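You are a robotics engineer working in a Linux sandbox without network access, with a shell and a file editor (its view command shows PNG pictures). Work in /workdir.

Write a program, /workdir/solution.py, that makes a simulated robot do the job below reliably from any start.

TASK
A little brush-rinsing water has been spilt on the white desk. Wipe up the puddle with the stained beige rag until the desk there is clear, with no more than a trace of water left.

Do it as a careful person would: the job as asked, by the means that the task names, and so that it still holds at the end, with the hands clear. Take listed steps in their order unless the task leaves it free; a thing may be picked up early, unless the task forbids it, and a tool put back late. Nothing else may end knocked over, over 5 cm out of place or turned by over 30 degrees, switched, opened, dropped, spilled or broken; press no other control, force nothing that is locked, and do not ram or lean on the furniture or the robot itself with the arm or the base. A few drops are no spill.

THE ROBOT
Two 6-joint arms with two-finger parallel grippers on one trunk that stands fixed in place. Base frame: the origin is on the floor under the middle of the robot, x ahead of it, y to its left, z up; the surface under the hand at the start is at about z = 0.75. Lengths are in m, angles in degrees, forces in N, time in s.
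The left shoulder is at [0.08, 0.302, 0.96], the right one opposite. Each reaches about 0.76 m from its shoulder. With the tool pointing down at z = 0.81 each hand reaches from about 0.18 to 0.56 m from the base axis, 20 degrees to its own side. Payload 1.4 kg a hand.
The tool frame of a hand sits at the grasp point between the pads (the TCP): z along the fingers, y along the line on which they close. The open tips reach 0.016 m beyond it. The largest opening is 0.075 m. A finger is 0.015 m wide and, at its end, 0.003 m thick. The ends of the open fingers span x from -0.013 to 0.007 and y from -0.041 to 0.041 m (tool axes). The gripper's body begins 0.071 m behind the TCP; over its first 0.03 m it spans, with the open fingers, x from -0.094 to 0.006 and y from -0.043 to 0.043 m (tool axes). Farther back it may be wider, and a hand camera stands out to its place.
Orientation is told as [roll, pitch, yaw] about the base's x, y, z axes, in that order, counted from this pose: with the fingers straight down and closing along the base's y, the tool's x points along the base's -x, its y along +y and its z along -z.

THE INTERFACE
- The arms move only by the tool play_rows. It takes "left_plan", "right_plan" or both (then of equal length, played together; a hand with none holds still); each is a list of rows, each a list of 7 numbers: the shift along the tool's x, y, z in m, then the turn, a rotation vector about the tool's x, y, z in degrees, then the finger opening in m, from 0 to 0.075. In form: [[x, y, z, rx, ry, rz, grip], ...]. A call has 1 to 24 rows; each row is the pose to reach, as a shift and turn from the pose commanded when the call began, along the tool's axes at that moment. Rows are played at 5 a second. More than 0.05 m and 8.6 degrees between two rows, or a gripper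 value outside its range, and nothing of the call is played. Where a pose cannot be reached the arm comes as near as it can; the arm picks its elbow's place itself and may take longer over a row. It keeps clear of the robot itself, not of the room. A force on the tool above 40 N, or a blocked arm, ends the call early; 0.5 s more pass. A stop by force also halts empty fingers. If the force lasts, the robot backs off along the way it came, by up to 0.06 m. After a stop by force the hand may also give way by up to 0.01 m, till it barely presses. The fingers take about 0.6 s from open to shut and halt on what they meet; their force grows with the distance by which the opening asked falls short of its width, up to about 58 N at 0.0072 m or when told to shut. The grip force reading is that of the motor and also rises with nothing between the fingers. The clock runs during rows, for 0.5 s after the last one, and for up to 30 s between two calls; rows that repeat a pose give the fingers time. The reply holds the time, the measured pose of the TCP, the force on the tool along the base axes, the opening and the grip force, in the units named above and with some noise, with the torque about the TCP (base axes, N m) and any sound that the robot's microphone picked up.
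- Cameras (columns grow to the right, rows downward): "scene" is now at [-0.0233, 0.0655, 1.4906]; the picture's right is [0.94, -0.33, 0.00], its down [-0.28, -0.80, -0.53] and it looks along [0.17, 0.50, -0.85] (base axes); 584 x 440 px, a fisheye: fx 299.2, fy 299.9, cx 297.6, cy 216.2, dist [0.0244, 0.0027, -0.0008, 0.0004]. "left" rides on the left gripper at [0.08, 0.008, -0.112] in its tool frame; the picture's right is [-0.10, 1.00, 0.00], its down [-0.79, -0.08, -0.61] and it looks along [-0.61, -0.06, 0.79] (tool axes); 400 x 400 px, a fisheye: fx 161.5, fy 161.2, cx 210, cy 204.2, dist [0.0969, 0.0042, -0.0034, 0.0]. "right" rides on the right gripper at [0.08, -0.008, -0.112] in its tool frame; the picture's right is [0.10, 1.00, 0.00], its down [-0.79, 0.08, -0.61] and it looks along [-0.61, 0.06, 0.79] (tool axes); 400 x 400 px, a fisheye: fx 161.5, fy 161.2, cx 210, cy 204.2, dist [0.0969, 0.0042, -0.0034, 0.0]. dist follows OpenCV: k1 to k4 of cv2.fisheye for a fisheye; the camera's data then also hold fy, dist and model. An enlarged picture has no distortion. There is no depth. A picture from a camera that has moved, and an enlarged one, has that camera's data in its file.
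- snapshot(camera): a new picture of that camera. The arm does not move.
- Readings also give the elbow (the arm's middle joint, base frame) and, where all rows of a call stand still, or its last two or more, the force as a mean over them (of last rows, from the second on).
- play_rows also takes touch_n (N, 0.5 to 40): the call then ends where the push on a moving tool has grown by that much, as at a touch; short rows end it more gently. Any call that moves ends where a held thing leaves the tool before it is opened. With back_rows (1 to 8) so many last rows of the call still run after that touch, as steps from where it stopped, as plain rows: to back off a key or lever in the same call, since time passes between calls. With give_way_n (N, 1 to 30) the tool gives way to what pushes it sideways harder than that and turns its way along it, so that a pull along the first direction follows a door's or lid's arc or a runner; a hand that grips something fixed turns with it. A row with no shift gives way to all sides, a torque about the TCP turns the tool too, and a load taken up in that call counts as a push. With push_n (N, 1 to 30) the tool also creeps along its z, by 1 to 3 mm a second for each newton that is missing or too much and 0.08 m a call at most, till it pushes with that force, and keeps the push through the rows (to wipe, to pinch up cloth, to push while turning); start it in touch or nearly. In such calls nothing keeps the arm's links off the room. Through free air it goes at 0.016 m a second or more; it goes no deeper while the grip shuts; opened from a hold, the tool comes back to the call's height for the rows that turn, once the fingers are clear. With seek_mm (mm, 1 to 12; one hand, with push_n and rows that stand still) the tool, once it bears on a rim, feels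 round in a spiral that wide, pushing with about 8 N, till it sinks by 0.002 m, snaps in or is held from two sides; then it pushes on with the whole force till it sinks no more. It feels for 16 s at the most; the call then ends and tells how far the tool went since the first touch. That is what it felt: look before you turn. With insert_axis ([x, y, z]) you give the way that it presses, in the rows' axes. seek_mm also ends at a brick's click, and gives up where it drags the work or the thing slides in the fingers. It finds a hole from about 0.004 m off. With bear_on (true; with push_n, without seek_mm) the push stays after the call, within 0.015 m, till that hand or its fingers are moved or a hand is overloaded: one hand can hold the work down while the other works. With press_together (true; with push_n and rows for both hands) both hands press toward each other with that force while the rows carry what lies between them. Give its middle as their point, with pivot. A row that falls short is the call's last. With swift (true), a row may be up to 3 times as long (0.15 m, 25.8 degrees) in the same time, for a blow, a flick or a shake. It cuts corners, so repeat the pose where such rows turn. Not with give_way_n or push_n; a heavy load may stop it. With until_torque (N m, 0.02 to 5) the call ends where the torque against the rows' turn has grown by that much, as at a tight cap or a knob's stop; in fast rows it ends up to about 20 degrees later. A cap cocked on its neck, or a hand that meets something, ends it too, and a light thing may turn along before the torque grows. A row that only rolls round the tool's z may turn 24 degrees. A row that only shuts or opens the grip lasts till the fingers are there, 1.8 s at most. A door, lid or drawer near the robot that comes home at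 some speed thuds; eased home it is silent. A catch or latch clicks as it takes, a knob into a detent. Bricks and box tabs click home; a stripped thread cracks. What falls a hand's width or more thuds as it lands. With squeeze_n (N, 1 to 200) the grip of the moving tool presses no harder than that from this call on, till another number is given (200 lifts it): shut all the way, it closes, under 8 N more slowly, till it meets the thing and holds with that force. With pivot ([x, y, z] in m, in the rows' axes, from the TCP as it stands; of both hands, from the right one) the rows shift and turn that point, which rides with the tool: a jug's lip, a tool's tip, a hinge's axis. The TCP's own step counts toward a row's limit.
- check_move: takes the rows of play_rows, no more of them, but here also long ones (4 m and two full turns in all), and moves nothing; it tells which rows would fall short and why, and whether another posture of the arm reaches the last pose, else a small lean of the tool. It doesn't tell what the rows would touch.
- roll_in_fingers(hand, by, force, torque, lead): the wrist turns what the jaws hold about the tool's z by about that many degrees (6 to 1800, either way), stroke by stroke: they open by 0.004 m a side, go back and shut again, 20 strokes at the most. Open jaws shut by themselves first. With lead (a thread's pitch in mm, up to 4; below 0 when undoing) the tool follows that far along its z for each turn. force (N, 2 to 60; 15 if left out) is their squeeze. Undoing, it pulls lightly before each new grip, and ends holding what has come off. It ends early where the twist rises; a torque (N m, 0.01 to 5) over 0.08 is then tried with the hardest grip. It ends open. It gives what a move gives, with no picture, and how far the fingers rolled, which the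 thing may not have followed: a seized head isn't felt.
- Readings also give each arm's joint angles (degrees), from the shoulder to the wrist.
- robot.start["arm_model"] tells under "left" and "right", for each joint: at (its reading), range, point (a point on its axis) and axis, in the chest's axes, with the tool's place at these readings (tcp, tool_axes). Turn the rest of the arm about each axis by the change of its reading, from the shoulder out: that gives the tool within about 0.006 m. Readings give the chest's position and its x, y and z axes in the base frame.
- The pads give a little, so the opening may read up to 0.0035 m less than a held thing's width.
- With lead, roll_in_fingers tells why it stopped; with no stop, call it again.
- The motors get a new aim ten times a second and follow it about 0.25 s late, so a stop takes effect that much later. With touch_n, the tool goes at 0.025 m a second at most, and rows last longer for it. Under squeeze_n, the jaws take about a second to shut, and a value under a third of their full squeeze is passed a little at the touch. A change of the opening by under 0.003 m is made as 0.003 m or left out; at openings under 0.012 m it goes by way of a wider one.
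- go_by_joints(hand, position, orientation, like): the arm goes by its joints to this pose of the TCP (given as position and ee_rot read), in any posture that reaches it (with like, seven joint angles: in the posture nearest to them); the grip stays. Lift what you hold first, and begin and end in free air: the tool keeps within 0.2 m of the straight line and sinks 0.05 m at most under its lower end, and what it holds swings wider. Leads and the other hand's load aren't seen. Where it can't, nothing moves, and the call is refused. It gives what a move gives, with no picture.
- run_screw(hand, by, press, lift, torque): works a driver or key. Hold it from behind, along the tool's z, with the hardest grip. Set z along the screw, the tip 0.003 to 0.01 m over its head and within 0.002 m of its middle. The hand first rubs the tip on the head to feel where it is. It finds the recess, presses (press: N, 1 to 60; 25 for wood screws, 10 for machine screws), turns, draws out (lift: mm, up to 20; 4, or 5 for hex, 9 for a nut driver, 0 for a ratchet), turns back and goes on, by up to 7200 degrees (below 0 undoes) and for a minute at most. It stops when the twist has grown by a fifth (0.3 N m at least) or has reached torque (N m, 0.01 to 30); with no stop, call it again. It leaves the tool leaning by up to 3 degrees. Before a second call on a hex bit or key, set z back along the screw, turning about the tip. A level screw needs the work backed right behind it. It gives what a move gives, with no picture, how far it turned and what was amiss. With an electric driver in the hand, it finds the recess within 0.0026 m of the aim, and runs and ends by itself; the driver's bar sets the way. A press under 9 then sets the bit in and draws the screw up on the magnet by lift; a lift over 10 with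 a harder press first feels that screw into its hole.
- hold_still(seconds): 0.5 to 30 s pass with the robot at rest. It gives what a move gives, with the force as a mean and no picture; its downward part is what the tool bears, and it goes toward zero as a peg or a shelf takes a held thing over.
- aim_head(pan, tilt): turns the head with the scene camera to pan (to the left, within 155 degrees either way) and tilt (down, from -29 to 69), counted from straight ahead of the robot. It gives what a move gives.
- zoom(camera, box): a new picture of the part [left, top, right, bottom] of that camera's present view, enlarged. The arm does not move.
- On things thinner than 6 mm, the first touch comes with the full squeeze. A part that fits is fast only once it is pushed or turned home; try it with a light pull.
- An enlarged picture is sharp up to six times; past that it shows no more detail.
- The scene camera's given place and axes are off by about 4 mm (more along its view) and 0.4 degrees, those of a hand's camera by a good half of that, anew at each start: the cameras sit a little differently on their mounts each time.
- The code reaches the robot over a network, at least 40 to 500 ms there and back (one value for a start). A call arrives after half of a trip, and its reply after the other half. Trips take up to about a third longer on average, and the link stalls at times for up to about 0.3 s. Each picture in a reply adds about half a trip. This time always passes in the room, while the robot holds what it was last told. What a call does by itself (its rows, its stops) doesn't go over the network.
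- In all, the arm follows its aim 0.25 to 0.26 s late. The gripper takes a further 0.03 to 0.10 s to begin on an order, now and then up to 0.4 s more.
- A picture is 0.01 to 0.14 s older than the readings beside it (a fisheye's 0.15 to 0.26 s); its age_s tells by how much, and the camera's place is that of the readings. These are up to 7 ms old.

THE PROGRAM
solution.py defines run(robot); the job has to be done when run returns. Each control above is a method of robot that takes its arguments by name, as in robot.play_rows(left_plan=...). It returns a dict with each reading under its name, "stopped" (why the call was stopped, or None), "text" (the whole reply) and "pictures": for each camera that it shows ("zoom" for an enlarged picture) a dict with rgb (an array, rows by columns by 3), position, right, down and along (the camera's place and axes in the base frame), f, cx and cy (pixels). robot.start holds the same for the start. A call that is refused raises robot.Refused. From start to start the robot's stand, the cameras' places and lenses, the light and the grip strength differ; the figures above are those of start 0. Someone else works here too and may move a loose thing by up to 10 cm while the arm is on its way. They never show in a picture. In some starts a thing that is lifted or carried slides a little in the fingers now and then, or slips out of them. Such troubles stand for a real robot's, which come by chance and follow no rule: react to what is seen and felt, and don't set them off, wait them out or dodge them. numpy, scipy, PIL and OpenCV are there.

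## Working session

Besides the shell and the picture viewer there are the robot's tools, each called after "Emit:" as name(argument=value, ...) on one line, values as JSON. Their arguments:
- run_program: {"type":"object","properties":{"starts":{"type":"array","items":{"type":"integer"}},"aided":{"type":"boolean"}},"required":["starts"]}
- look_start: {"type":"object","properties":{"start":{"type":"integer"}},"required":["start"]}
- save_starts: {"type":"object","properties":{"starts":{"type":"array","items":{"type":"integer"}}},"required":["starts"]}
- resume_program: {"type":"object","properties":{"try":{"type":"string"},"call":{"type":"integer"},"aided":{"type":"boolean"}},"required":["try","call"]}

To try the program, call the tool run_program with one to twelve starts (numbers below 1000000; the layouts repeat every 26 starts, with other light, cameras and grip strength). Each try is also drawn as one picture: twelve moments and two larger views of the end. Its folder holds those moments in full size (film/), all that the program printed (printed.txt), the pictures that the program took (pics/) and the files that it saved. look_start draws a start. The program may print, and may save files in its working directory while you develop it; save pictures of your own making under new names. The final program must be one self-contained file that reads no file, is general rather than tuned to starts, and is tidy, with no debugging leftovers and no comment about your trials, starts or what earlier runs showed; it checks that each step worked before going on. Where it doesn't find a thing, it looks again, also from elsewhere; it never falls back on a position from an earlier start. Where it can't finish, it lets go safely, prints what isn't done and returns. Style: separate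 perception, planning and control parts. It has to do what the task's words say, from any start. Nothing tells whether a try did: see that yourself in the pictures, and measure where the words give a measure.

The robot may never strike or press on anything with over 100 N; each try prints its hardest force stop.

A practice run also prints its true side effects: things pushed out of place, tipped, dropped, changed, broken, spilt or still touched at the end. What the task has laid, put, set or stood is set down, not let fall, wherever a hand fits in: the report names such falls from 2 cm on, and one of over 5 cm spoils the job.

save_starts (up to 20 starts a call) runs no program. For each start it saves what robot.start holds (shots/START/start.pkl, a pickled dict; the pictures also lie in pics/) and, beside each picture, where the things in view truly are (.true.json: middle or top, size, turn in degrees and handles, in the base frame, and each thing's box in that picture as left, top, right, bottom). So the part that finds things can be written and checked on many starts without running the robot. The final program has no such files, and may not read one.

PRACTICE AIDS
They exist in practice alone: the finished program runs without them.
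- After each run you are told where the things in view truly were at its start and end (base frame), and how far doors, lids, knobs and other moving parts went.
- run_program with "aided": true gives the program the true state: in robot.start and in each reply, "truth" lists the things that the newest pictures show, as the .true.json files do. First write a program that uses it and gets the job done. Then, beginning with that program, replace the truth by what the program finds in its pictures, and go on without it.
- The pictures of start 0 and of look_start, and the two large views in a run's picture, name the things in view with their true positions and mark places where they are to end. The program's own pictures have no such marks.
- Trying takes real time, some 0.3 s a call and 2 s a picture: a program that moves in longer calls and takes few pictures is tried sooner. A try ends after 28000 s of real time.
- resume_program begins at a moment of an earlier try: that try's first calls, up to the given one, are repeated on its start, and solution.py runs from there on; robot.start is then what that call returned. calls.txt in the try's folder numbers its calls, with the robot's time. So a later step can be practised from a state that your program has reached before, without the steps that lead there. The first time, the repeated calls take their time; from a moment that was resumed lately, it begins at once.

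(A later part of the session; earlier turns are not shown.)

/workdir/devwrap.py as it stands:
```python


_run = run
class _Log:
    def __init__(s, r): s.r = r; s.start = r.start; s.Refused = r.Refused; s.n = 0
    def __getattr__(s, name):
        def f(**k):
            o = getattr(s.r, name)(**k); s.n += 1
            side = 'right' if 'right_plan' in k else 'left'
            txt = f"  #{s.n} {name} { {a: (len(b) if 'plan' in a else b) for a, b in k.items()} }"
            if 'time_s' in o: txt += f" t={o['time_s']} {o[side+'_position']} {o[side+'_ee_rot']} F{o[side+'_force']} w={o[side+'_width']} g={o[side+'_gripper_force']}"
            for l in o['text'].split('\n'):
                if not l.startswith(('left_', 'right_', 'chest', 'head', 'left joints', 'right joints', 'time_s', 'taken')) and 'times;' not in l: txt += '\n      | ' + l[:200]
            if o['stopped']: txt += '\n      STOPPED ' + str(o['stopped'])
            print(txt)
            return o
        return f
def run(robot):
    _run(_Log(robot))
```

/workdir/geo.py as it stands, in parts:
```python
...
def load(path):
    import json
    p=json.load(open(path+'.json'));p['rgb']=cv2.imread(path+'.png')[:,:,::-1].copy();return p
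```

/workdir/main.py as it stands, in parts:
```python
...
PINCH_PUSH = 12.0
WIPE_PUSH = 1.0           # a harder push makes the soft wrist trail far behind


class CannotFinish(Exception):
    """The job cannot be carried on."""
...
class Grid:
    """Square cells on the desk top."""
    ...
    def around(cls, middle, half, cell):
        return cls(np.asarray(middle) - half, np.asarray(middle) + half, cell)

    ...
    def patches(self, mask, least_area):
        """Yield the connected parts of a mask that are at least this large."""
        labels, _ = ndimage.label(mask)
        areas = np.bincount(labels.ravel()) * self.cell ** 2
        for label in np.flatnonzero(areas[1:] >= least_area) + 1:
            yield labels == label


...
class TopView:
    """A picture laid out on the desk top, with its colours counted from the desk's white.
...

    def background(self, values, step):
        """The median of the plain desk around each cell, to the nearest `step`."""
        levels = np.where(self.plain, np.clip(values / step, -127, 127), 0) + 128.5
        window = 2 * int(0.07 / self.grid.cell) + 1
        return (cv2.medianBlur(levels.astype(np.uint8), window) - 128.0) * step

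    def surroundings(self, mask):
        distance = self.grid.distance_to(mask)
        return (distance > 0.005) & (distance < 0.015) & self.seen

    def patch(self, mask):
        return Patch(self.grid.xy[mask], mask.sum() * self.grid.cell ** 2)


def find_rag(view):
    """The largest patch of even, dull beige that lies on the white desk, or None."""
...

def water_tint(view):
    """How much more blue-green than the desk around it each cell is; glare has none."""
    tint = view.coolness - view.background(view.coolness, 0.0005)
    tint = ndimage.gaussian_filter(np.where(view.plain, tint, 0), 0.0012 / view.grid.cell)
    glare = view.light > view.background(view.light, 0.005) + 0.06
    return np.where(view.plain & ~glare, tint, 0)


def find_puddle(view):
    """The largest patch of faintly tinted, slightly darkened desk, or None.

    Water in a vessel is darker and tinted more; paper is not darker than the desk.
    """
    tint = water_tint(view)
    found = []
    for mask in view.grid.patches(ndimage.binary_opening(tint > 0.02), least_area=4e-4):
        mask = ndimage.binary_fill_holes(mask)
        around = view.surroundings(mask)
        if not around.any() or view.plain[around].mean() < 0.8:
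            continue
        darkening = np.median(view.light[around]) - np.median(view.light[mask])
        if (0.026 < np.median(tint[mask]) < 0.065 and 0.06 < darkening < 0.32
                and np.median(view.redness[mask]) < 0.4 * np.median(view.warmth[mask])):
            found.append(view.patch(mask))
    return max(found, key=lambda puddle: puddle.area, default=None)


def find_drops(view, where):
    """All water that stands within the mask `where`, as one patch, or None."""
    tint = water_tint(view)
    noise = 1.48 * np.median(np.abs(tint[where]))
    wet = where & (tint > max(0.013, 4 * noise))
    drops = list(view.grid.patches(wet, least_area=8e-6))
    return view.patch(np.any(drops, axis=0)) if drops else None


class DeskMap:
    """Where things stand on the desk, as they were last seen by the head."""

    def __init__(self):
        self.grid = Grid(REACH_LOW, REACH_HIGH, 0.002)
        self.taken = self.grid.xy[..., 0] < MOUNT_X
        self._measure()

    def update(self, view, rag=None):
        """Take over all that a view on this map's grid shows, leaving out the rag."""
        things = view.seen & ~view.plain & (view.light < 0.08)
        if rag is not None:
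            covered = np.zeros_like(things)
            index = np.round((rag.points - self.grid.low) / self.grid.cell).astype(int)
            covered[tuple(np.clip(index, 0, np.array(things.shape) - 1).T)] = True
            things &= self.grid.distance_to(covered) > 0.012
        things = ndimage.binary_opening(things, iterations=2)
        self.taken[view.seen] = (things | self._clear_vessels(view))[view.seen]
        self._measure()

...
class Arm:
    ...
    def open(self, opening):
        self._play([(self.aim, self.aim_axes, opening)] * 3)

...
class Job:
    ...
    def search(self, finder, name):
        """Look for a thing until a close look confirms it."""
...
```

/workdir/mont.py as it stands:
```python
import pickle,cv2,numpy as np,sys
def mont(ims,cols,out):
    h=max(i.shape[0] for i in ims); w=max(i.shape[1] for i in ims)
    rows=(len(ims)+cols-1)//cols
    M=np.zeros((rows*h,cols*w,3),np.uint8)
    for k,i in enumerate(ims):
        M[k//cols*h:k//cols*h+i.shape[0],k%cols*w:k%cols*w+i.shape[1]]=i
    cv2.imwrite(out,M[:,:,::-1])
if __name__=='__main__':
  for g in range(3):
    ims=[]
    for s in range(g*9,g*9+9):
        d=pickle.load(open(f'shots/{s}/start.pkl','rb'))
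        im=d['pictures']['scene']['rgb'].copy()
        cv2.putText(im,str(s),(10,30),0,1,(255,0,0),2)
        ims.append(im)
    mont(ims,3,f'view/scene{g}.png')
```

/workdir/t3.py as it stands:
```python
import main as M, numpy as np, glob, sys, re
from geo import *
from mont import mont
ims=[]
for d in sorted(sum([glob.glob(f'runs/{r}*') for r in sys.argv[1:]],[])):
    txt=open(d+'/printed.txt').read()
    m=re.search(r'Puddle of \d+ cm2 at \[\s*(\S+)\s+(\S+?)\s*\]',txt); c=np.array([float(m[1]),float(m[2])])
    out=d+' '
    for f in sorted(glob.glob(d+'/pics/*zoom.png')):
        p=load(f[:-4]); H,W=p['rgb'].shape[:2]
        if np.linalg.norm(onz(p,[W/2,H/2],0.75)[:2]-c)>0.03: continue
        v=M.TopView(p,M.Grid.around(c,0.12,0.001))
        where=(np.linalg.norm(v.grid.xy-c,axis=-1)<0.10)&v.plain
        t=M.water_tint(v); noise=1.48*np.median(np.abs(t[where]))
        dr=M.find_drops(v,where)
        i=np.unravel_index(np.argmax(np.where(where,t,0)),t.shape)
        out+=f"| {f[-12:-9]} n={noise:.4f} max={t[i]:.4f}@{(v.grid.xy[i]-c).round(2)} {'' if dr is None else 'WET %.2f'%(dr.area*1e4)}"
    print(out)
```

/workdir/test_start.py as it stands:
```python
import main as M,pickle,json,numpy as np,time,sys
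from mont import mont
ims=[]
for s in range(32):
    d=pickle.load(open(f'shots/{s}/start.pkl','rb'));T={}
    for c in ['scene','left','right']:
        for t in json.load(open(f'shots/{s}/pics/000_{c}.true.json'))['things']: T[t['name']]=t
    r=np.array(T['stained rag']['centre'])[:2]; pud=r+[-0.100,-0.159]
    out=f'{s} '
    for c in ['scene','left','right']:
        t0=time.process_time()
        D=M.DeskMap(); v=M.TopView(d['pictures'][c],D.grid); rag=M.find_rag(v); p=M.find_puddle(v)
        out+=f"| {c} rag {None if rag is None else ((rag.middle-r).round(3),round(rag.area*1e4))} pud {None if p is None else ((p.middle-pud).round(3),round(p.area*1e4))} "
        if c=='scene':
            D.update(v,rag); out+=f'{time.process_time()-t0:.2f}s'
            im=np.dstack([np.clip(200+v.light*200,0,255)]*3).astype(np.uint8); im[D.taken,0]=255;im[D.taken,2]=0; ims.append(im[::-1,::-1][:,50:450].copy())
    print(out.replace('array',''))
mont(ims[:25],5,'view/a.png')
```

View /workdir/view/a.png

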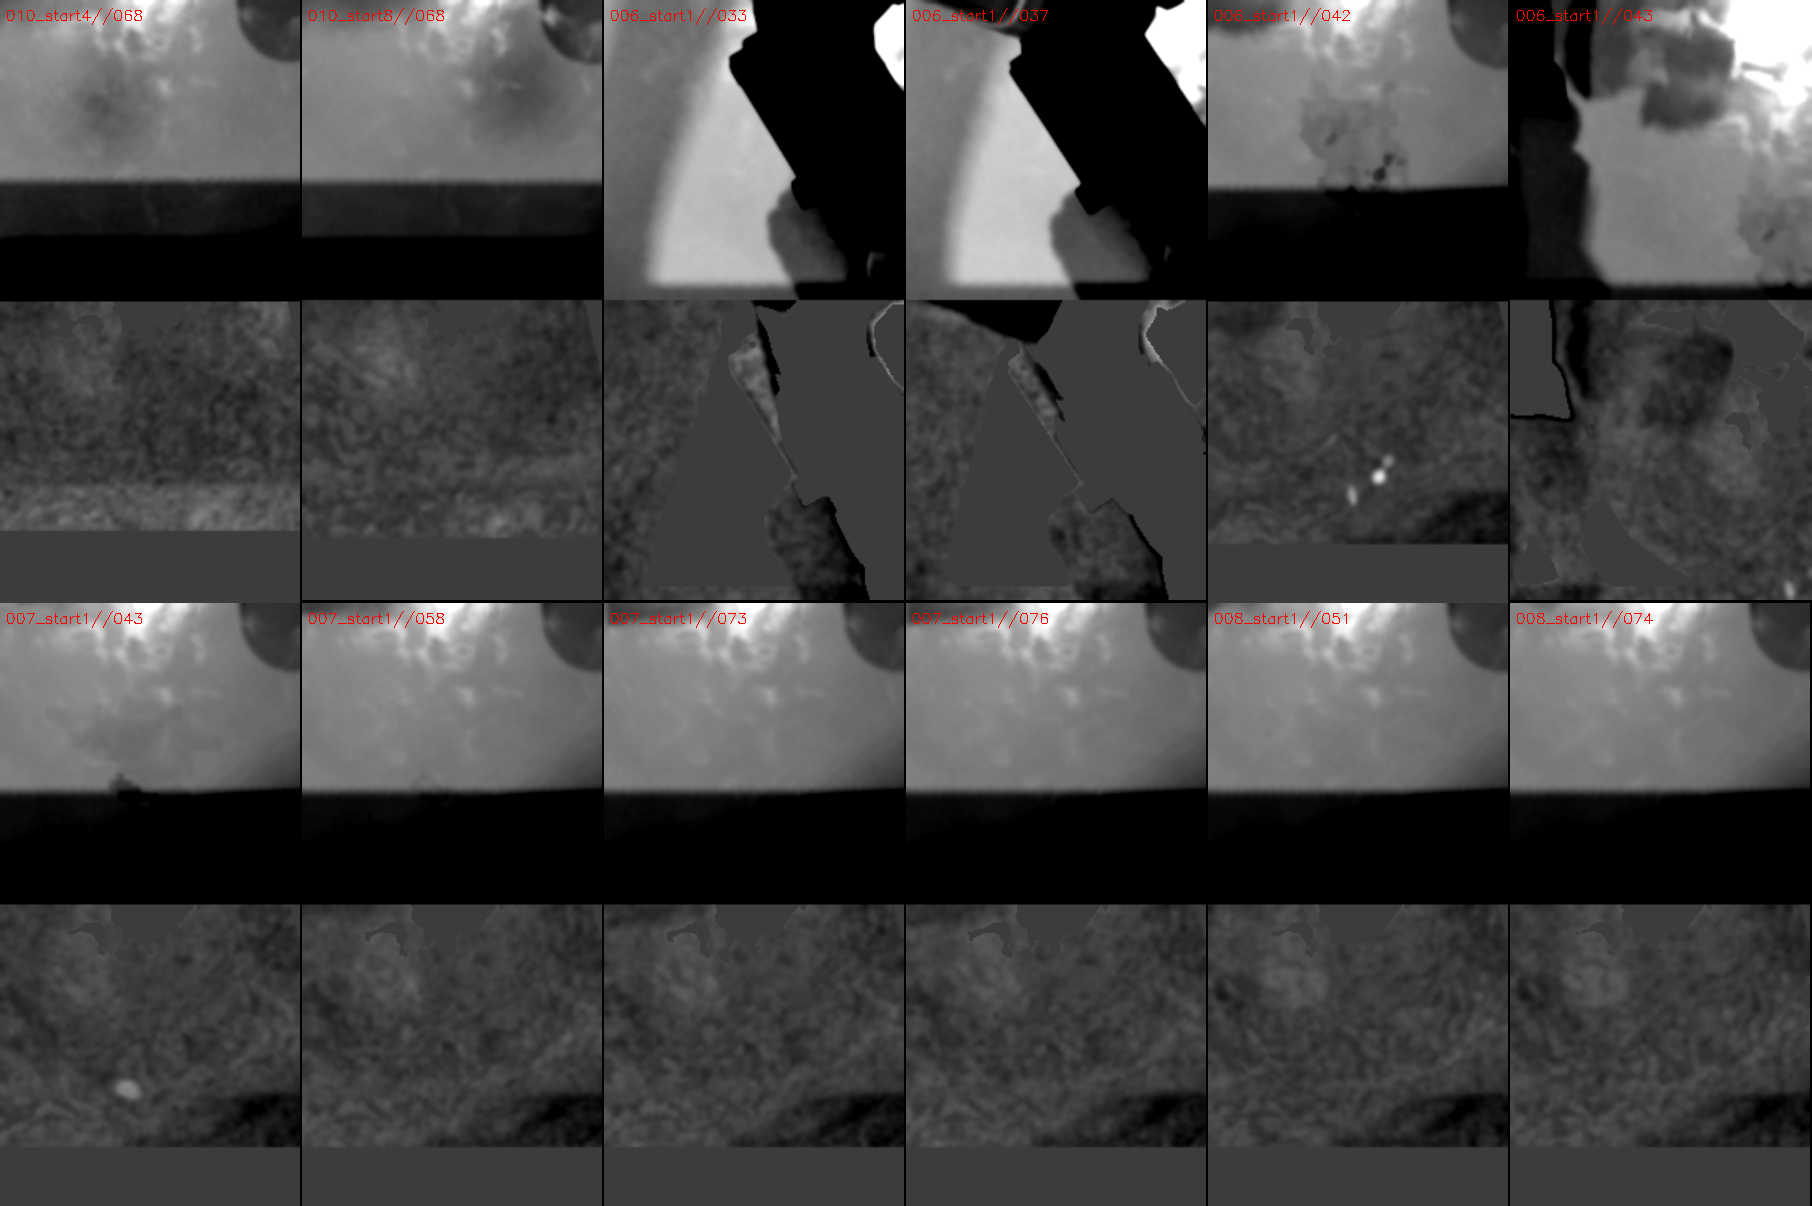

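```bash
cd /workdir && python - <<'E'
s=open('main.py').read()
old=s[s.index('    def background(self'):s.index('    def surroundings(self')]
new='''    def background(self, values, step, reach):
        """The median of the plain desk within `reach` of each cell, to the nearest `step`."""
        nearest_plain = ndimage.distance_transform_edt(~self.plain, return_indices=True)[1]
        levels = np.clip(values[tuple(nearest_plain)] / step, -127, 127) + 128.5
        window = 2 * int(reach / self.grid.cell) + 1
        return (cv2.medianBlur(levels.astype(np.uint8), window) - 128.0) * step

'''
s=s.replace(old,new)
old=s[s.index('def water_tint(view'):s.index('def find_puddle(view')]
new='''def water_tint(view, reach=0.07):
    """How much more blue-green than the desk around it each cell is; glare has none."""
    tint = view.coolness - view.background(view.coolness, 0.0005, reach)
    tint = ndimage.gaussian_filter(np.where(view.plain, tint, 0), 0.0012 / view.grid.cell)
    glare = view.light > view.background(view.light, 0.005, reach) + 0.06
    return np.where(view.plain & ~glare, tint, 0)


'''
s=s.replace(old,new)
old=s[s.index('def find_drops(view'):s.index('class DeskMap')]
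new='''def find_drops(view, where):
    """All water that stands within the mask `where`, as one patch, or None.

    Shadows may be faintly tinted too, so a faint tint counts only in small spots.
    """
    spots = water_tint(view, reach=0.012)
    noise = 1.48 * np.median(np.abs(spots[where]))
    wet = where & ((spots > max(0.009, 5 * noise)) | (water_tint(view) > 0.025))
    drops = list(view.grid.patches(wet, least_area=8e-6))
    return view.patch(np.any(drops, axis=0)) if drops else None


'''
s=s.replace(old,new)
open('main.py','w').write(s)
E
sed -i 's/t=M.water_tint(v); noise/t=M.water_tint(v,0.012); noise/' t3.py; python t3.py 009 010; python - <<'E'
import main as M,numpy as np
from geo import *
for f in ['006_start1/pics/042','007_start1/pics/043','007_start1/pics/058']:
    p=load('runs/'+f+'_zoom'); c=np.array([0.259,0.075]); v=M.TopView(p,M.Grid.around(c,0.12,0.001))
    where=(np.linalg.norm(v.grid.xy-c,axis=-1)<0.09)&v.plain
    d=M.find_drops(v,where); print(f,M.water_tint(v,0.012)[where].max(),d and (d.area*1e4,d.middle))
E
python test_start.py | cut -c1-100
```

```text
runs/009_start0 | 007 n=0.0014 max=0.0343@[0.01 0.03] WET 24.53| 041 n=0.0012 max=0.0082@[ 0.08 -0.04] | 058 n=0.0012 max=0.0097@[ 0.08 -0.04] | 069 n=0.0012 max=0.0078@[ 0.08 -0.04] 
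runs/010_start1 | 007 n=0.0012 max=0.0332@[0.01 0.03] WET 25.43| 040 n=0.0013 max=0.0054@[-0.05 -0.06] | 057 n=0.0013 max=0.0050@[-0.06 -0.06] | 068 n=0.0013 max=0.0056@[-0.02 -0.04] 
runs/010_start2 | 007 n=0.0014 max=0.0357@[0.01 0.03] WET 24.92| 040 n=0.0013 max=0.0058@[-0.02 -0.07] | 057 n=0.0013 max=0.0069@[0.01 0.07] | 068 n=0.0013 max=0.0060@[0.06 0.06] 
runs/010_start3 | 007 n=0.0012 max=0.0338@[0.01 0.03] WET 24.93| 040 n=0.0012 max=0.0159@[ 0.08 -0.02] WET 0.41| 057 n=0.0012 max=0.0158@[ 0.08 -0.02] WET 0.40| 068 n=0.0011 max=0.0157@[ 0.08 -0.02] WET 0.38
runs/010_start4 | 007 n=0.0014 max=0.0353@[0.01 0.03] WET 24.78| 040 n=0.0013 max=0.0063@[-0.04  0.07] | 057 n=0.0013 max=0.0065@[-0.03 -0.02] | 068 n=0.0013 max=0.0061@[-0.05 -0.03] | 099 n=0.0013 max=0.0052@[-0.05 -0.08] | 114 n=0.0013 max=0.0070@[-0.03 -0.02] | 124 n=0.0013 max=0.0073@[-0.03  0.04] 
runs/010_start5 | 007 n=0.0011 max=0.0320@[0.01 0.03] WET 24.83| 040 n=0.0011 max=0.0052@[-0.02 -0.07] | 057 n=0.0010 max=0.0055@[-0.02 -0.07] | 068 n=0.0011 max=0.0047@[-0.02 -0.02] 
runs/010_start6 | 007 n=0.0016 max=0.0332@[0.01 0.03] WET 24.99| 040 n=0.0014 max=0.0100@[ 0.09 -0.01] | 057 n=0.0014 max=0.0111@[ 0.09 -0.01] | 068 n=0.0014 max=0.0069@[ 0.09 -0.04] 
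runs/010_start7 | 007 n=0.0015 max=0.0340@[0.01 0.03] WET 25.14| 040 n=0.0013 max=0.0053@[-0.05 -0.07] | 057 n=0.0014 max=0.0076@[-0.05 -0.07] | 068 n=0.0014 max=0.0050@[-0.02  0.02] 
runs/010_start8 | 007 n=0.0012 max=0.0329@[0.01 0.03] WET 24.72| 040 n=0.0012 max=0.0053@[-0.04  0.05] | 057 n=0.0013 max=0.0054@[-0.04  0.06] | 068 n=0.0013 max=0.0082@[-0.05 -0.03] 
006_start1/pics/042 0.03455296670689143 (np.float64(1.6400000000000001), array([0.23818293, 0.06520732]))
007_start1/pics/043 0.013408114546438386 (np.float64(1.04), array([0.23404808, 0.08968269]))
007_start1/pics/058 0.005049193619653133 None
0 | scene rag (([-0.007, -0.002]), 143) pud (([-0.002, -0.009]), 23) 0.17s| left rag (([-0.004,  0.0
1 | scene rag (([0.001, 0.015]), 152) pud (([0.003, 0.003]), 23) 0.13s| left rag (([-0.003, -0.008])
2 | scene rag (([-0.011,  0.006]), 145) pud (([-0.007, -0.002]), 22) 0.13s| left rag (([-0.027,  0.0
3 | scene rag (([-0.002,  0.007]), 148) pud (([ 0.002, -0.001]), 21) 0.11s| left rag (([-0.018,  0.0
4 | scene rag (([-0.009,  0.006]), 144) pud (([-0.004, -0.003]), 23) 0.11s| left rag (([-0.021, -0.0
5 | scene rag (([-0.002, -0.002]), 145) pud (([ 0.001, -0.009]), 23) 0.11s| left rag (([-0.005, -0.0
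6 | scene rag (([0.004, 0.012]), 147) pud (([0.005, 0.003]), 23) 0.12s| left rag (([-0.016, -0.005])
7 | scene rag (([-0.001,  0.011]), 146) pud (([ 0.002, -0.   ]), 23) 0.14s| left rag (([0.01 , 0.001
8 | scene rag (([0.   , 0.009]), 144) pud (([0.004, 0.001]), 23) 0.11s| left rag (([-0.011, -0.004])
9 | scene rag (([-0.003,  0.002]), 148) pud (([ 0.   , -0.006]), 22) 0.11s| left rag (([-0.044,  0.0
10 | scene rag (([ 0.003, -0.001]), 146) pud (([ 0.007, -0.009]), 22) 0.13s| left rag (([-0.005,  0.
11 | scene rag (([-0.008, -0.   ]), 145) pud (([-0.005, -0.007]), 22) 0.12s| left rag (([-0.01 , -0.
12 | scene rag (([-0.012,  0.009]), 144) pud (([-0.008,  0.001]), 24) 0.11s| left rag (([-0.009,  0.
13 | scene rag (([-0.008,  0.015]), 150) pud (([-0.005,  0.005]), 24) 0.12s| left rag (([-0.01 , -0.
14 | scene rag (([-0.003,  0.014]), 144) pud (([0.001, 0.006]), 23) 0.12s| left rag (([-0.004,  0.00
15 | scene rag (([-0.   ,  0.013]), 149) pud (([0.002, 0.003]), 23) 0.13s| left rag (([-0.014,  0.01
16 | scene rag (([0.001, 0.013]), 147) pud (([0.003, 0.004]), 22) 0.12s| left rag (([-0.002,  0.011]
17 | scene rag (([-0.002,  0.006]), 147) pud (([-0.   , -0.003]), 23) 0.14s| left rag (([-0.003, -0.
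18 | scene rag (([-0.009,  0.011]), 144) pud (([-0.006,  0.004]), 24) 0.13s| left rag (([-0.007,  0.
19 | scene rag (([0.003, 0.018]), 151) pud (([0.003, 0.008]), 23) 0.13s| left rag (([0.   , 0.006]),
20 | scene rag (([-0.008,  0.011]), 144) pud (([-0.004,  0.003]), 22) 0.12s| left rag (([ 0.005, -0.
21 | scene rag (([-0.004,  0.006]), 149) pud (([-0.001, -0.004]), 23) 0.13s| left rag (([-0.006, -0.
22 | scene rag (([-0.002,  0.003]), 147) pud (([ 0.001, -0.005]), 23) 0.12s| left rag (([0.001, 0.00
23 | scene rag (([-0.009,  0.008]), 148) pud (([-0.005, -0.002]), 22) 0.12s| left rag (([-0.001,  0.
24 | scene rag (([-0.009,  0.006]), 146) pud (([-0.006, -0.003]), 22) 0.13s| left rag (([0.013, 0.01
25 | scene rag (([-0.006,  0.01 ]), 147) pud (([-0.003, -0.   ]), 24) 0.12s| left rag (([-0.014, -0.
26 | scene rag (([-0.012,  0.003]), 143) pud (([-0.008, -0.004]), 21) 0.12s| left rag (([-0.009,  0.
27 | scene rag (([-0.004,  0.002]), 145) pud (([-0.001, -0.007]), 23) 0.13s| left rag (([-0.004, -0.
28 | scene rag (([-0.001,  0.007]), 148) pud (([ 0.002, -0.002]), 24) 0.13s| left rag (([-0.022, -0.
29 | scene rag (([-0.   ,  0.006]), 149) pud (([ 0.001, -0.003]), 23) 0.14s| left rag (([-0.011,  0.
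30 | scene rag (([-0.002,  0.004]), 144) pud (([ 0.003, -0.005]), 23) 0.12s| left rag (([-0.023, -0.
31 | scene rag (([0.002, 0.01 ]), 147) pud (([0.005, 0.   ]), 24) 0.15s| left rag (([ 0.   , -0.002]
```

```bash
cd /workdir && python - <<'E'
s=open('main.py').read()
old=s[s.index('def water_tint(view'):s.index('def find_puddle(view')]
new='''def water_tint(view, reach):
    """How much more blue-green than the desk within `reach` each cell is.

    Water also darkens the desk, so cells that are brighter than it, as in glare, have none.
    """
    tint = view.coolness - view.background(view.coolness, 0.0005, reach)
    tint = ndimage.gaussian_filter(np.where(view.plain, tint, 0), 0.0012 / view.grid.cell)
    darker = view.light < view.background(view.light, 0.005, reach) + 0.005
    return np.where(view.plain & darker & (view.light < GLARE), tint, 0)


'''
s=s.replace(old,new)
s=s.replace("    tint = water_tint(view)\n    found","    tint = water_tint(view, reach=0.07)\n    found")
s=s.replace("(water_tint(view) > 0.025)","(water_tint(view, reach=0.07) > 0.025)")
s=s.replace("""    spots = water_tint(view, reach=0.012)
    noise = 1.48 * np.median(np.abs(spots[where]))
    wet = where & ((spots > max(0.009, 5 * noise)) | (water_tint(view, reach=0.07) > 0.025))
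""","""    spots, pools = water_tint(view, reach=0.012), water_tint(view, reach=0.07)
    grain = 1.48 * np.median(np.abs(spots[spots != 0]))
    wet = where & ((spots > max(0.009, 5 * grain)) | (pools > 0.025))
""")
s=s.replace("(view.light < 0.08)","(view.light < GLARE)")
s=s.replace("WIPE_PUSH = 1.0           # a harder push makes the soft wrist trail far behind\n","WIPE_PUSH = 1.0           # a harder push makes the soft wrist trail far behind\n\nGLARE = 0.08              # this much lighter than the desk, colours are washed out\n")
open('main.py','w').write(s)
E
sed -i 's/noise=1.48\*np.median(np.abs(t\[where\]))/noise=1.48*np.median(np.abs(t[t!=0]))/' t3.py
python t3.py 009 010; cat > t5.py <<'E'
import main as M,numpy as np
from geo import *
for f in ['006_start1/pics/042','007_start1/pics/043','007_start1/pics/058']:
    p=load('runs/'+f+'_zoom'); c=np.array([0.259,0.075]); v=M.TopView(p,M.Grid.around(c,0.12,0.001))
    where=(np.linalg.norm(v.grid.xy-c,axis=-1)<0.09)&v.plain
    d=M.find_drops(v,where); print(f,M.water_tint(v,0.012)[where].max(),d and (d.area*1e4,d.middle))
E
python t5.py
python test_start.py | grep -c "pud None"; python test_start.py | cut -c1-80 | sed -n 1,32p | awk '{print $NF,$(NF-1),$(NF-2)}' | tr '\n' ' '
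```

```text
runs/009_start0 | 007 n=0.0013 max=0.0343@[0.01 0.03] WET 24.51| 041 n=0.0012 max=0.0046@[ 0.03 -0.05] | 058 n=0.0012 max=0.0043@[0.06 0.06] | 069 n=0.0012 max=0.0061@[ 0.08 -0.04] 
runs/010_start1 | 007 n=0.0013 max=0.0332@[0.01 0.03] WET 24.25| 040 n=0.0013 max=0.0054@[-0.05 -0.06] | 057 n=0.0013 max=0.0050@[-0.06 -0.06] | 068 n=0.0013 max=0.0056@[-0.02 -0.04] 
runs/010_start2 | 007 n=0.0014 max=0.0357@[0.01 0.03] WET 24.63| 040 n=0.0014 max=0.0058@[-0.02 -0.07] | 057 n=0.0014 max=0.0069@[0.01 0.07] | 068 n=0.0013 max=0.0060@[0.06 0.06] 
runs/010_start3 | 007 n=0.0012 max=0.0338@[0.01 0.03] WET 24.51| 040 n=0.0012 max=0.0052@[-0.04  0.05] | 057 n=0.0012 max=0.0053@[-0.07  0.04] | 068 n=0.0011 max=0.0060@[-0.07  0.04] 
runs/010_start4 | 007 n=0.0014 max=0.0353@[0.01 0.03] WET 24.43| 040 n=0.0014 max=0.0063@[-0.04  0.07] | 057 n=0.0014 max=0.0065@[-0.03 -0.02] | 068 n=0.0014 max=0.0061@[-0.05 -0.03] | 099 n=0.0014 max=0.0052@[-0.05 -0.08] | 114 n=0.0014 max=0.0070@[-0.03 -0.02] | 124 n=0.0014 max=0.0073@[-0.03  0.04] 
runs/010_start5 | 007 n=0.0011 max=0.0320@[0.01 0.03] WET 24.50| 040 n=0.0011 max=0.0050@[-0.02 -0.07] | 057 n=0.0011 max=0.0055@[-0.02 -0.07] | 068 n=0.0011 max=0.0047@[-0.02 -0.02] 
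runs/010_start6 | 007 n=0.0016 max=0.0332@[0.01 0.03] WET 24.91| 040 n=0.0014 max=0.0058@[0.05 0.06] | 057 n=0.0014 max=0.0046@[0.01 0.09] | 068 n=0.0014 max=0.0061@[0.06 0.08] 
runs/010_start7 | 007 n=0.0015 max=0.0340@[0.01 0.03] WET 25.03| 040 n=0.0014 max=0.0053@[-0.05 -0.07] | 057 n=0.0015 max=0.0076@[-0.05 -0.07] | 068 n=0.0014 max=0.0047@[-0.06  0.07] 
runs/010_start8 | 007 n=0.0012 max=0.0329@[0.01 0.03] WET 24.40| 040 n=0.0013 max=0.0053@[-0.04  0.05] | 057 n=0.0013 max=0.0054@[-0.04  0.06] | 068 n=0.0013 max=0.0082@[-0.05 -0.03] 
006_start1/pics/042 0.03455296670689143 (np.float64(1.5999999999999999), array([0.23821875, 0.06531875]))
007_start1/pics/043 0.013408114546438386 (np.float64(1.01), array([0.2339802 , 0.08980198]))
007_start1/pics/058 0.005049193619653133 None
0
left 0.17s| 23) rag left 0.12s| left 0.13s| 22) left 0.11s| 21) left 0.11s| 23) left 0.11s| 23) rag left 0.12s| left 0.13s| 23) rag left 0.11s| left 0.10s| 22) lef 0.13s| 22) lef 0.12s| 22) lef 0.11s| 23) lef 0.12s| 24) left 0.11s| 23) left 0.12s| 23) ra left 0.12s| lef 0.13s| 23) lef 0.13s| 23) ra left 0.11s| lef 0.12s| 22) lef 0.12s| 23) lef 0.13s| 23) lef 0.12s| 22) lef 0.13s| 22) lef 0.12s| 24) lef 0.12s| 21) lef 0.12s| 23) lef 0.13s| 24) lef 0.15s| 23) lef 0.14s| 23) ra left 0.16s| 
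```

```bash
cd /workdir && sed -i 's/max(0.009, 5 \* grain)/max(0.01, 5 * grain)/' main.py && cat > exp3.py <<'E'
def run(robot):
    pass
E
cat > tail3.py <<'E'
def run(robot):
    r=_Log(robot)
    z=lambda g,n=1:[[0,0,0,0,0,0,g]]*n
    r.play_rows(left_plan=[[0,0,0,0,0,0,g] for g in [0.062,0.054,0.046,0.038,0.03,0.022]],push_n=12)
    r.play_rows(left_plan=z(0,3),push_n=12)
    r.play_rows(left_plan=z(0,2))
    r.play_rows(left_plan=[[0,0,-0.02*i,0,0,0,0] for i in range(1,7)])
E
cat main.py devwrap.py tail3.py > solution.py
```

```text
(no output)
```

Emit:
resume_program(try="010_start7", call=18)

```text
start 7: the program ran to its end; ended at 28 s after 4 calls; force stops 0; side effects: rag is still touched; rag was laid on the spill, not wiped over it; picture: runs/011_start7/film.png
truly, at the start (base frame, m): stained rag middle [0.359, 0.234, 0.757], its own corners [[0.423, 0.179, 0.753], [0.352, 0.149, 0.751], [0.266, 0.263, 0.751], [0.362, 0.272, 0.751]], 71% lying open; rinsing cup middle [0.396, -0.013, 0.793], turned 180.0 degrees; wax dauber middle [0.392, -0.092, 0.785], turned 180.0 degrees; yellow paint brush middle [0.384, -0.169, 0.837], turned -178.0 degrees; yellow jar cap middle [0.384, 0.396, 0.789], turned -90.0 degrees; red paint brush middle [0.385, -0.182, 0.838], turned 179.0 degrees; yellow paint jar middle [0.384, 0.396, 0.771], turned -90.0 degrees; brush pot middle [0.405, -0.175, 0.8], turned 180.0 degrees; red jar cap middle [0.447, 0.416, 0.789], turned -90.0 degrees; black jar cap middle [0.386, 0.472, 0.789], turned -90.0 degrees; red paint jar middle [0.447, 0.416, 0.771], turned -90.0 degrees; black paint jar middle [0.386, 0.472, 0.771], turned -90.0 degrees; open wax tin middle [0.49, -0.145, 0.76], turned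 180.0 degrees; green jar cap middle [0.51, 0.428, 0.789], turned -90.0 degrees; green paint jar middle [0.51, 0.428, 0.771], turned -90.0 degrees; white paint jar middle [0.574, 0.362, 0.771], turned -90.0 degrees
truly, at the end (base frame, m): stained rag middle [0.364, 0.243, 0.824], its own corners [[0.394, 0.249, 0.778], [0.344, 0.201, 0.775], [0.306, 0.22, 0.788], [0.417, 0.268, 0.807]], 21% lying open; yellow jar cap middle [0.384, 0.396, 0.789], turned -90.0 degrees; yellow paint jar middle [0.384, 0.396, 0.771], turned -90.0 degrees; red jar cap middle [0.447, 0.416, 0.789], turned -90.0 degrees; red paint jar middle [0.447, 0.416, 0.771], turned -90.0 degrees; black jar cap middle [0.386, 0.472, 0.789], turned -90.0 degrees; green jar cap middle [0.51, 0.428, 0.789], turned -90.0 degrees; black paint jar middle [0.386, 0.472, 0.771], turned -90.0 degrees; green paint jar middle [0.51, 0.428, 0.771], turned -90.0 degrees; white paint jar middle [0.574, 0.362, 0.771], turned -90.0 degrees; rinsing cup middle [0.396, -0.013, 0.793], turned 180.0 degrees; red paint brush middle [0.385, -0.182, 0.838], turned 179.0 degrees; yellow paint brush middle [0.384, -0.169, 0.837], turned -178.0 degrees; kitchen scale tare button middle [0.404, -0.555, 0.769], slid to -0.0 (shut 0.0, open 0.002); mixing cup middle [0.585, 0.438, 0.773], turned 180.0 degrees; power bank middle [0.643, 0.16, 0.758], turned 162.0 degrees
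truly, parts that move: kitchen scale tare button slides from 0 (shut) to 2 (open) mm: -0 at the start, -0 to -0 on the way, -0 at the end; right desk drawer slides from 0 (shut) to 220 (open) mm: 0 at the start, 0 to 0 on the way, 0 at the end
  #1 play_rows {'left_plan': 6, 'push_n': 12} t=19.3 [0.3539, 0.2351, 0.7632] [-1.4, 9.1, 29.9] F[0.8, 3.1, 13.7] w=0.0203 g=1.6
  #2 play_rows {'left_plan': 3, 'push_n': 12} t=25.3 [0.3533, 0.2342, 0.7629] [-1.6, 9.4, 29.9] F[-1.3, 1.8, 14.6] w=0.0023 g=6.0
  #3 play_rows {'left_plan': 2} t=26.5 [0.3534, 0.2342, 0.7629] [-1.6, 9.4, 29.9] F[-0.9, 1.7, 14.6] w=0.0023 g=6.3
  #4 play_rows {'left_plan': 6} t=28.3 [0.3613, 0.2473, 0.8518] [0.6, 9.6, 29.8] F[3.2, -0.1, -1.2] w=0.0023 g=4.8
```

```bash
cd /workdir && cat > tail3.py <<'E'
def run(robot):
    r=_Log(robot)
    z=lambda g,n=1:[[0,0,0,0,0,0,g]]*n
    r.play_rows(left_plan=[[0,0,0,0,0,0,g] for g in [0.062,0.054,0.046,0.038,0.03,0.022]],push_n=12)
    r.play_rows(left_plan=z(0,2))
    r.play_rows(left_plan=z(0,2),squeeze_n=30)
    r.play_rows(left_plan=z(0,2),squeeze_n=200)
    r.play_rows(left_plan=[[0,0,-0.02*i,0,0,0,0] for i in range(1,7)])
    r.play_rows(left_plan=z(0,2),squeeze_n=30)
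    r.snapshot(camera='left')
E
cat main.py devwrap.py tail3.py > solution.py
```

```text
(no output)
```

Emit:
resume_program(try="010_start7", call=18)

```text
start 7: the program ran to its end; ended at 31 s after 7 calls; force stops 0; side effects: rag is still touched; rag was laid on the spill, not wiped over it; picture: runs/012_start7/film.png
truly, at the start (base frame, m): stained rag middle [0.359, 0.234, 0.757], its own corners [[0.423, 0.179, 0.753], [0.352, 0.149, 0.751], [0.266, 0.263, 0.751], [0.362, 0.272, 0.751]], 71% lying open; rinsing cup middle [0.396, -0.013, 0.793], turned 180.0 degrees; wax dauber middle [0.392, -0.092, 0.785], turned 180.0 degrees; yellow paint brush middle [0.384, -0.169, 0.837], turned -178.0 degrees; yellow jar cap middle [0.384, 0.396, 0.789], turned -90.0 degrees; red paint brush middle [0.385, -0.182, 0.838], turned 179.0 degrees; yellow paint jar middle [0.384, 0.396, 0.771], turned -90.0 degrees; brush pot middle [0.405, -0.175, 0.8], turned 180.0 degrees; red jar cap middle [0.447, 0.416, 0.789], turned -90.0 degrees; black jar cap middle [0.386, 0.472, 0.789], turned -90.0 degrees; red paint jar middle [0.447, 0.416, 0.771], turned -90.0 degrees; black paint jar middle [0.386, 0.472, 0.771], turned -90.0 degrees; open wax tin middle [0.49, -0.145, 0.76], turned 180.0 degrees; green jar cap middle [0.51, 0.428, 0.789], turned -90.0 degrees; green paint jar middle [0.51, 0.428, 0.771], turned -90.0 degrees; white paint jar middle [0.574, 0.362, 0.771], turned -90.0 degrees
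truly, at the end (base frame, m): stained rag middle [0.364, 0.243, 0.825], its own corners [[0.394, 0.251, 0.779], [0.347, 0.198, 0.775], [0.304, 0.223, 0.789], [0.417, 0.269, 0.808]], 22% lying open; yellow jar cap middle [0.384, 0.396, 0.789], turned -90.0 degrees; yellow paint jar middle [0.384, 0.396, 0.771], turned -90.0 degrees; red jar cap middle [0.447, 0.416, 0.789], turned -90.0 degrees; red paint jar middle [0.447, 0.416, 0.771], turned -90.0 degrees; black jar cap middle [0.386, 0.472, 0.789], turned -90.0 degrees; green jar cap middle [0.51, 0.428, 0.789], turned -90.0 degrees; black paint jar middle [0.386, 0.472, 0.771], turned -90.0 degrees; green paint jar middle [0.51, 0.428, 0.771], turned -90.0 degrees; white paint jar middle [0.574, 0.362, 0.771], turned -90.0 degrees; rinsing cup middle [0.396, -0.013, 0.793], turned 180.0 degrees; red paint brush middle [0.385, -0.182, 0.838], turned 179.0 degrees; yellow paint brush middle [0.384, -0.169, 0.837], turned -178.0 degrees; kitchen scale tare button middle [0.404, -0.555, 0.769], slid to -0.0 (shut 0.0, open 0.002); mixing cup middle [0.585, 0.438, 0.773], turned 180.0 degrees; power bank middle [0.643, 0.16, 0.758], turned 162.0 degrees
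truly, parts that move: kitchen scale tare button slides from 0 (shut) to 2 (open) mm: -0 at the start, -0 to -0 on the way, -0 at the end
  #1 play_rows {'left_plan': 6, 'push_n': 12} t=19.3 [0.3539, 0.2351, 0.7632] [-1.4, 9.1, 29.9] F[0.8, 3.1, 13.7] w=0.0203 g=1.6
  #2 play_rows {'left_plan': 2} t=25.1 [0.3531, 0.2343, 0.763] [-1.4, 9.4, 29.9] F[-1.4, 1.9, 13.8] w=0.0023 g=6.1
  #3 play_rows {'left_plan': 2, 'squeeze_n': 30} t=26.6 [0.3531, 0.2343, 0.763] [-1.4, 9.5, 29.9] F[-0.7, 1.4, 14.3] w=0.002 g=30.5
  #4 play_rows {'left_plan': 2, 'squeeze_n': 200} t=27.6 [0.3532, 0.2343, 0.7631] [-1.4, 9.5, 29.9] F[2.7, 1.5, 15.0] w=0.002 g=50.0
  #5 play_rows {'left_plan': 6} t=29.4 [0.3607, 0.2461, 0.8516] [0.6, 9.4, 29.8] F[-3.0, -0.2, -3.0] w=0.002 g=50.3
  #6 play_rows {'left_plan': 2, 'squeeze_n': 30} t=30.4 [0.3609, 0.2467, 0.8525] [0.5, 9.4, 29.9] F[0.0, -0.6, -1.7] w=0.002 g=30.8
  #7 snapshot {'camera': 'left'}
```

```bash
cd /workdir && cat > t6.py <<'E'
import main as M, numpy as np, glob, sys, re
from geo import *
from mont import mont
ims=[]
for d in sorted(sum([glob.glob(f'runs/{r}*') for r in sys.argv[1:]],[])):
    txt=open(d+'/printed.txt').read()
    m=re.search(r'Rag taken at \[\s*(\S+)\s+(\S+?)\s*\]',txt); c=np.array([float(m[1]),float(m[2])])
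    out=d+' '
    for f in sorted(glob.glob(d+'/pics/*left.png'))[1:3]:
        p=load(f[:-4])
        v=M.TopView(p,M.Grid.around(c,0.2,0.002)); r=M.find_rag(v)
        out+=f"| {f[-12:-9]} {r and ((r.middle-c).round(3),round(r.area*1e4))}"
        ims.append(p['rgb'])
    print(out)
mont(ims[:10],4,'view/a.png')
E
python t6.py 009 010
```

```text
runs/009_start0 | 015 (array([0.01 , 0.004]), 146)| 018 (array([0.009, 0.003]), 142)
runs/010_start1 | 015 (array([-0.002, -0.018]), 153)| 018 (array([-0.004, -0.014]), 154)
runs/010_start2 | 015 (array([-0.005, -0.006]), 153)| 018 (array([-0.002, -0.004]), 152)
runs/010_start3 | 015 (array([-0.004, -0.005]), 151)| 017 (array([-0.003, -0.004]), 153)
runs/010_start4 | 015 (array([-0.006, -0.006]), 151)| 018 (array([-0.   , -0.004]), 153)
runs/010_start5 | 015 (array([-0.001,  0.002]), 152)| 017 (array([-0.003,  0.005]), 151)
runs/010_start6 | 015 (array([-0.015, -0.003]), 150)| 018 (array([-0.012, -0.001]), 154)
runs/010_start7 | 015 (array([ 0.008, -0.008]), 148)| 017 (array([ 0.002, -0.009]), 145)
runs/010_start8 | 015 (array([-0.007, -0.008]), 145)| 018 (array([-0.006, -0.006]), 144)
```

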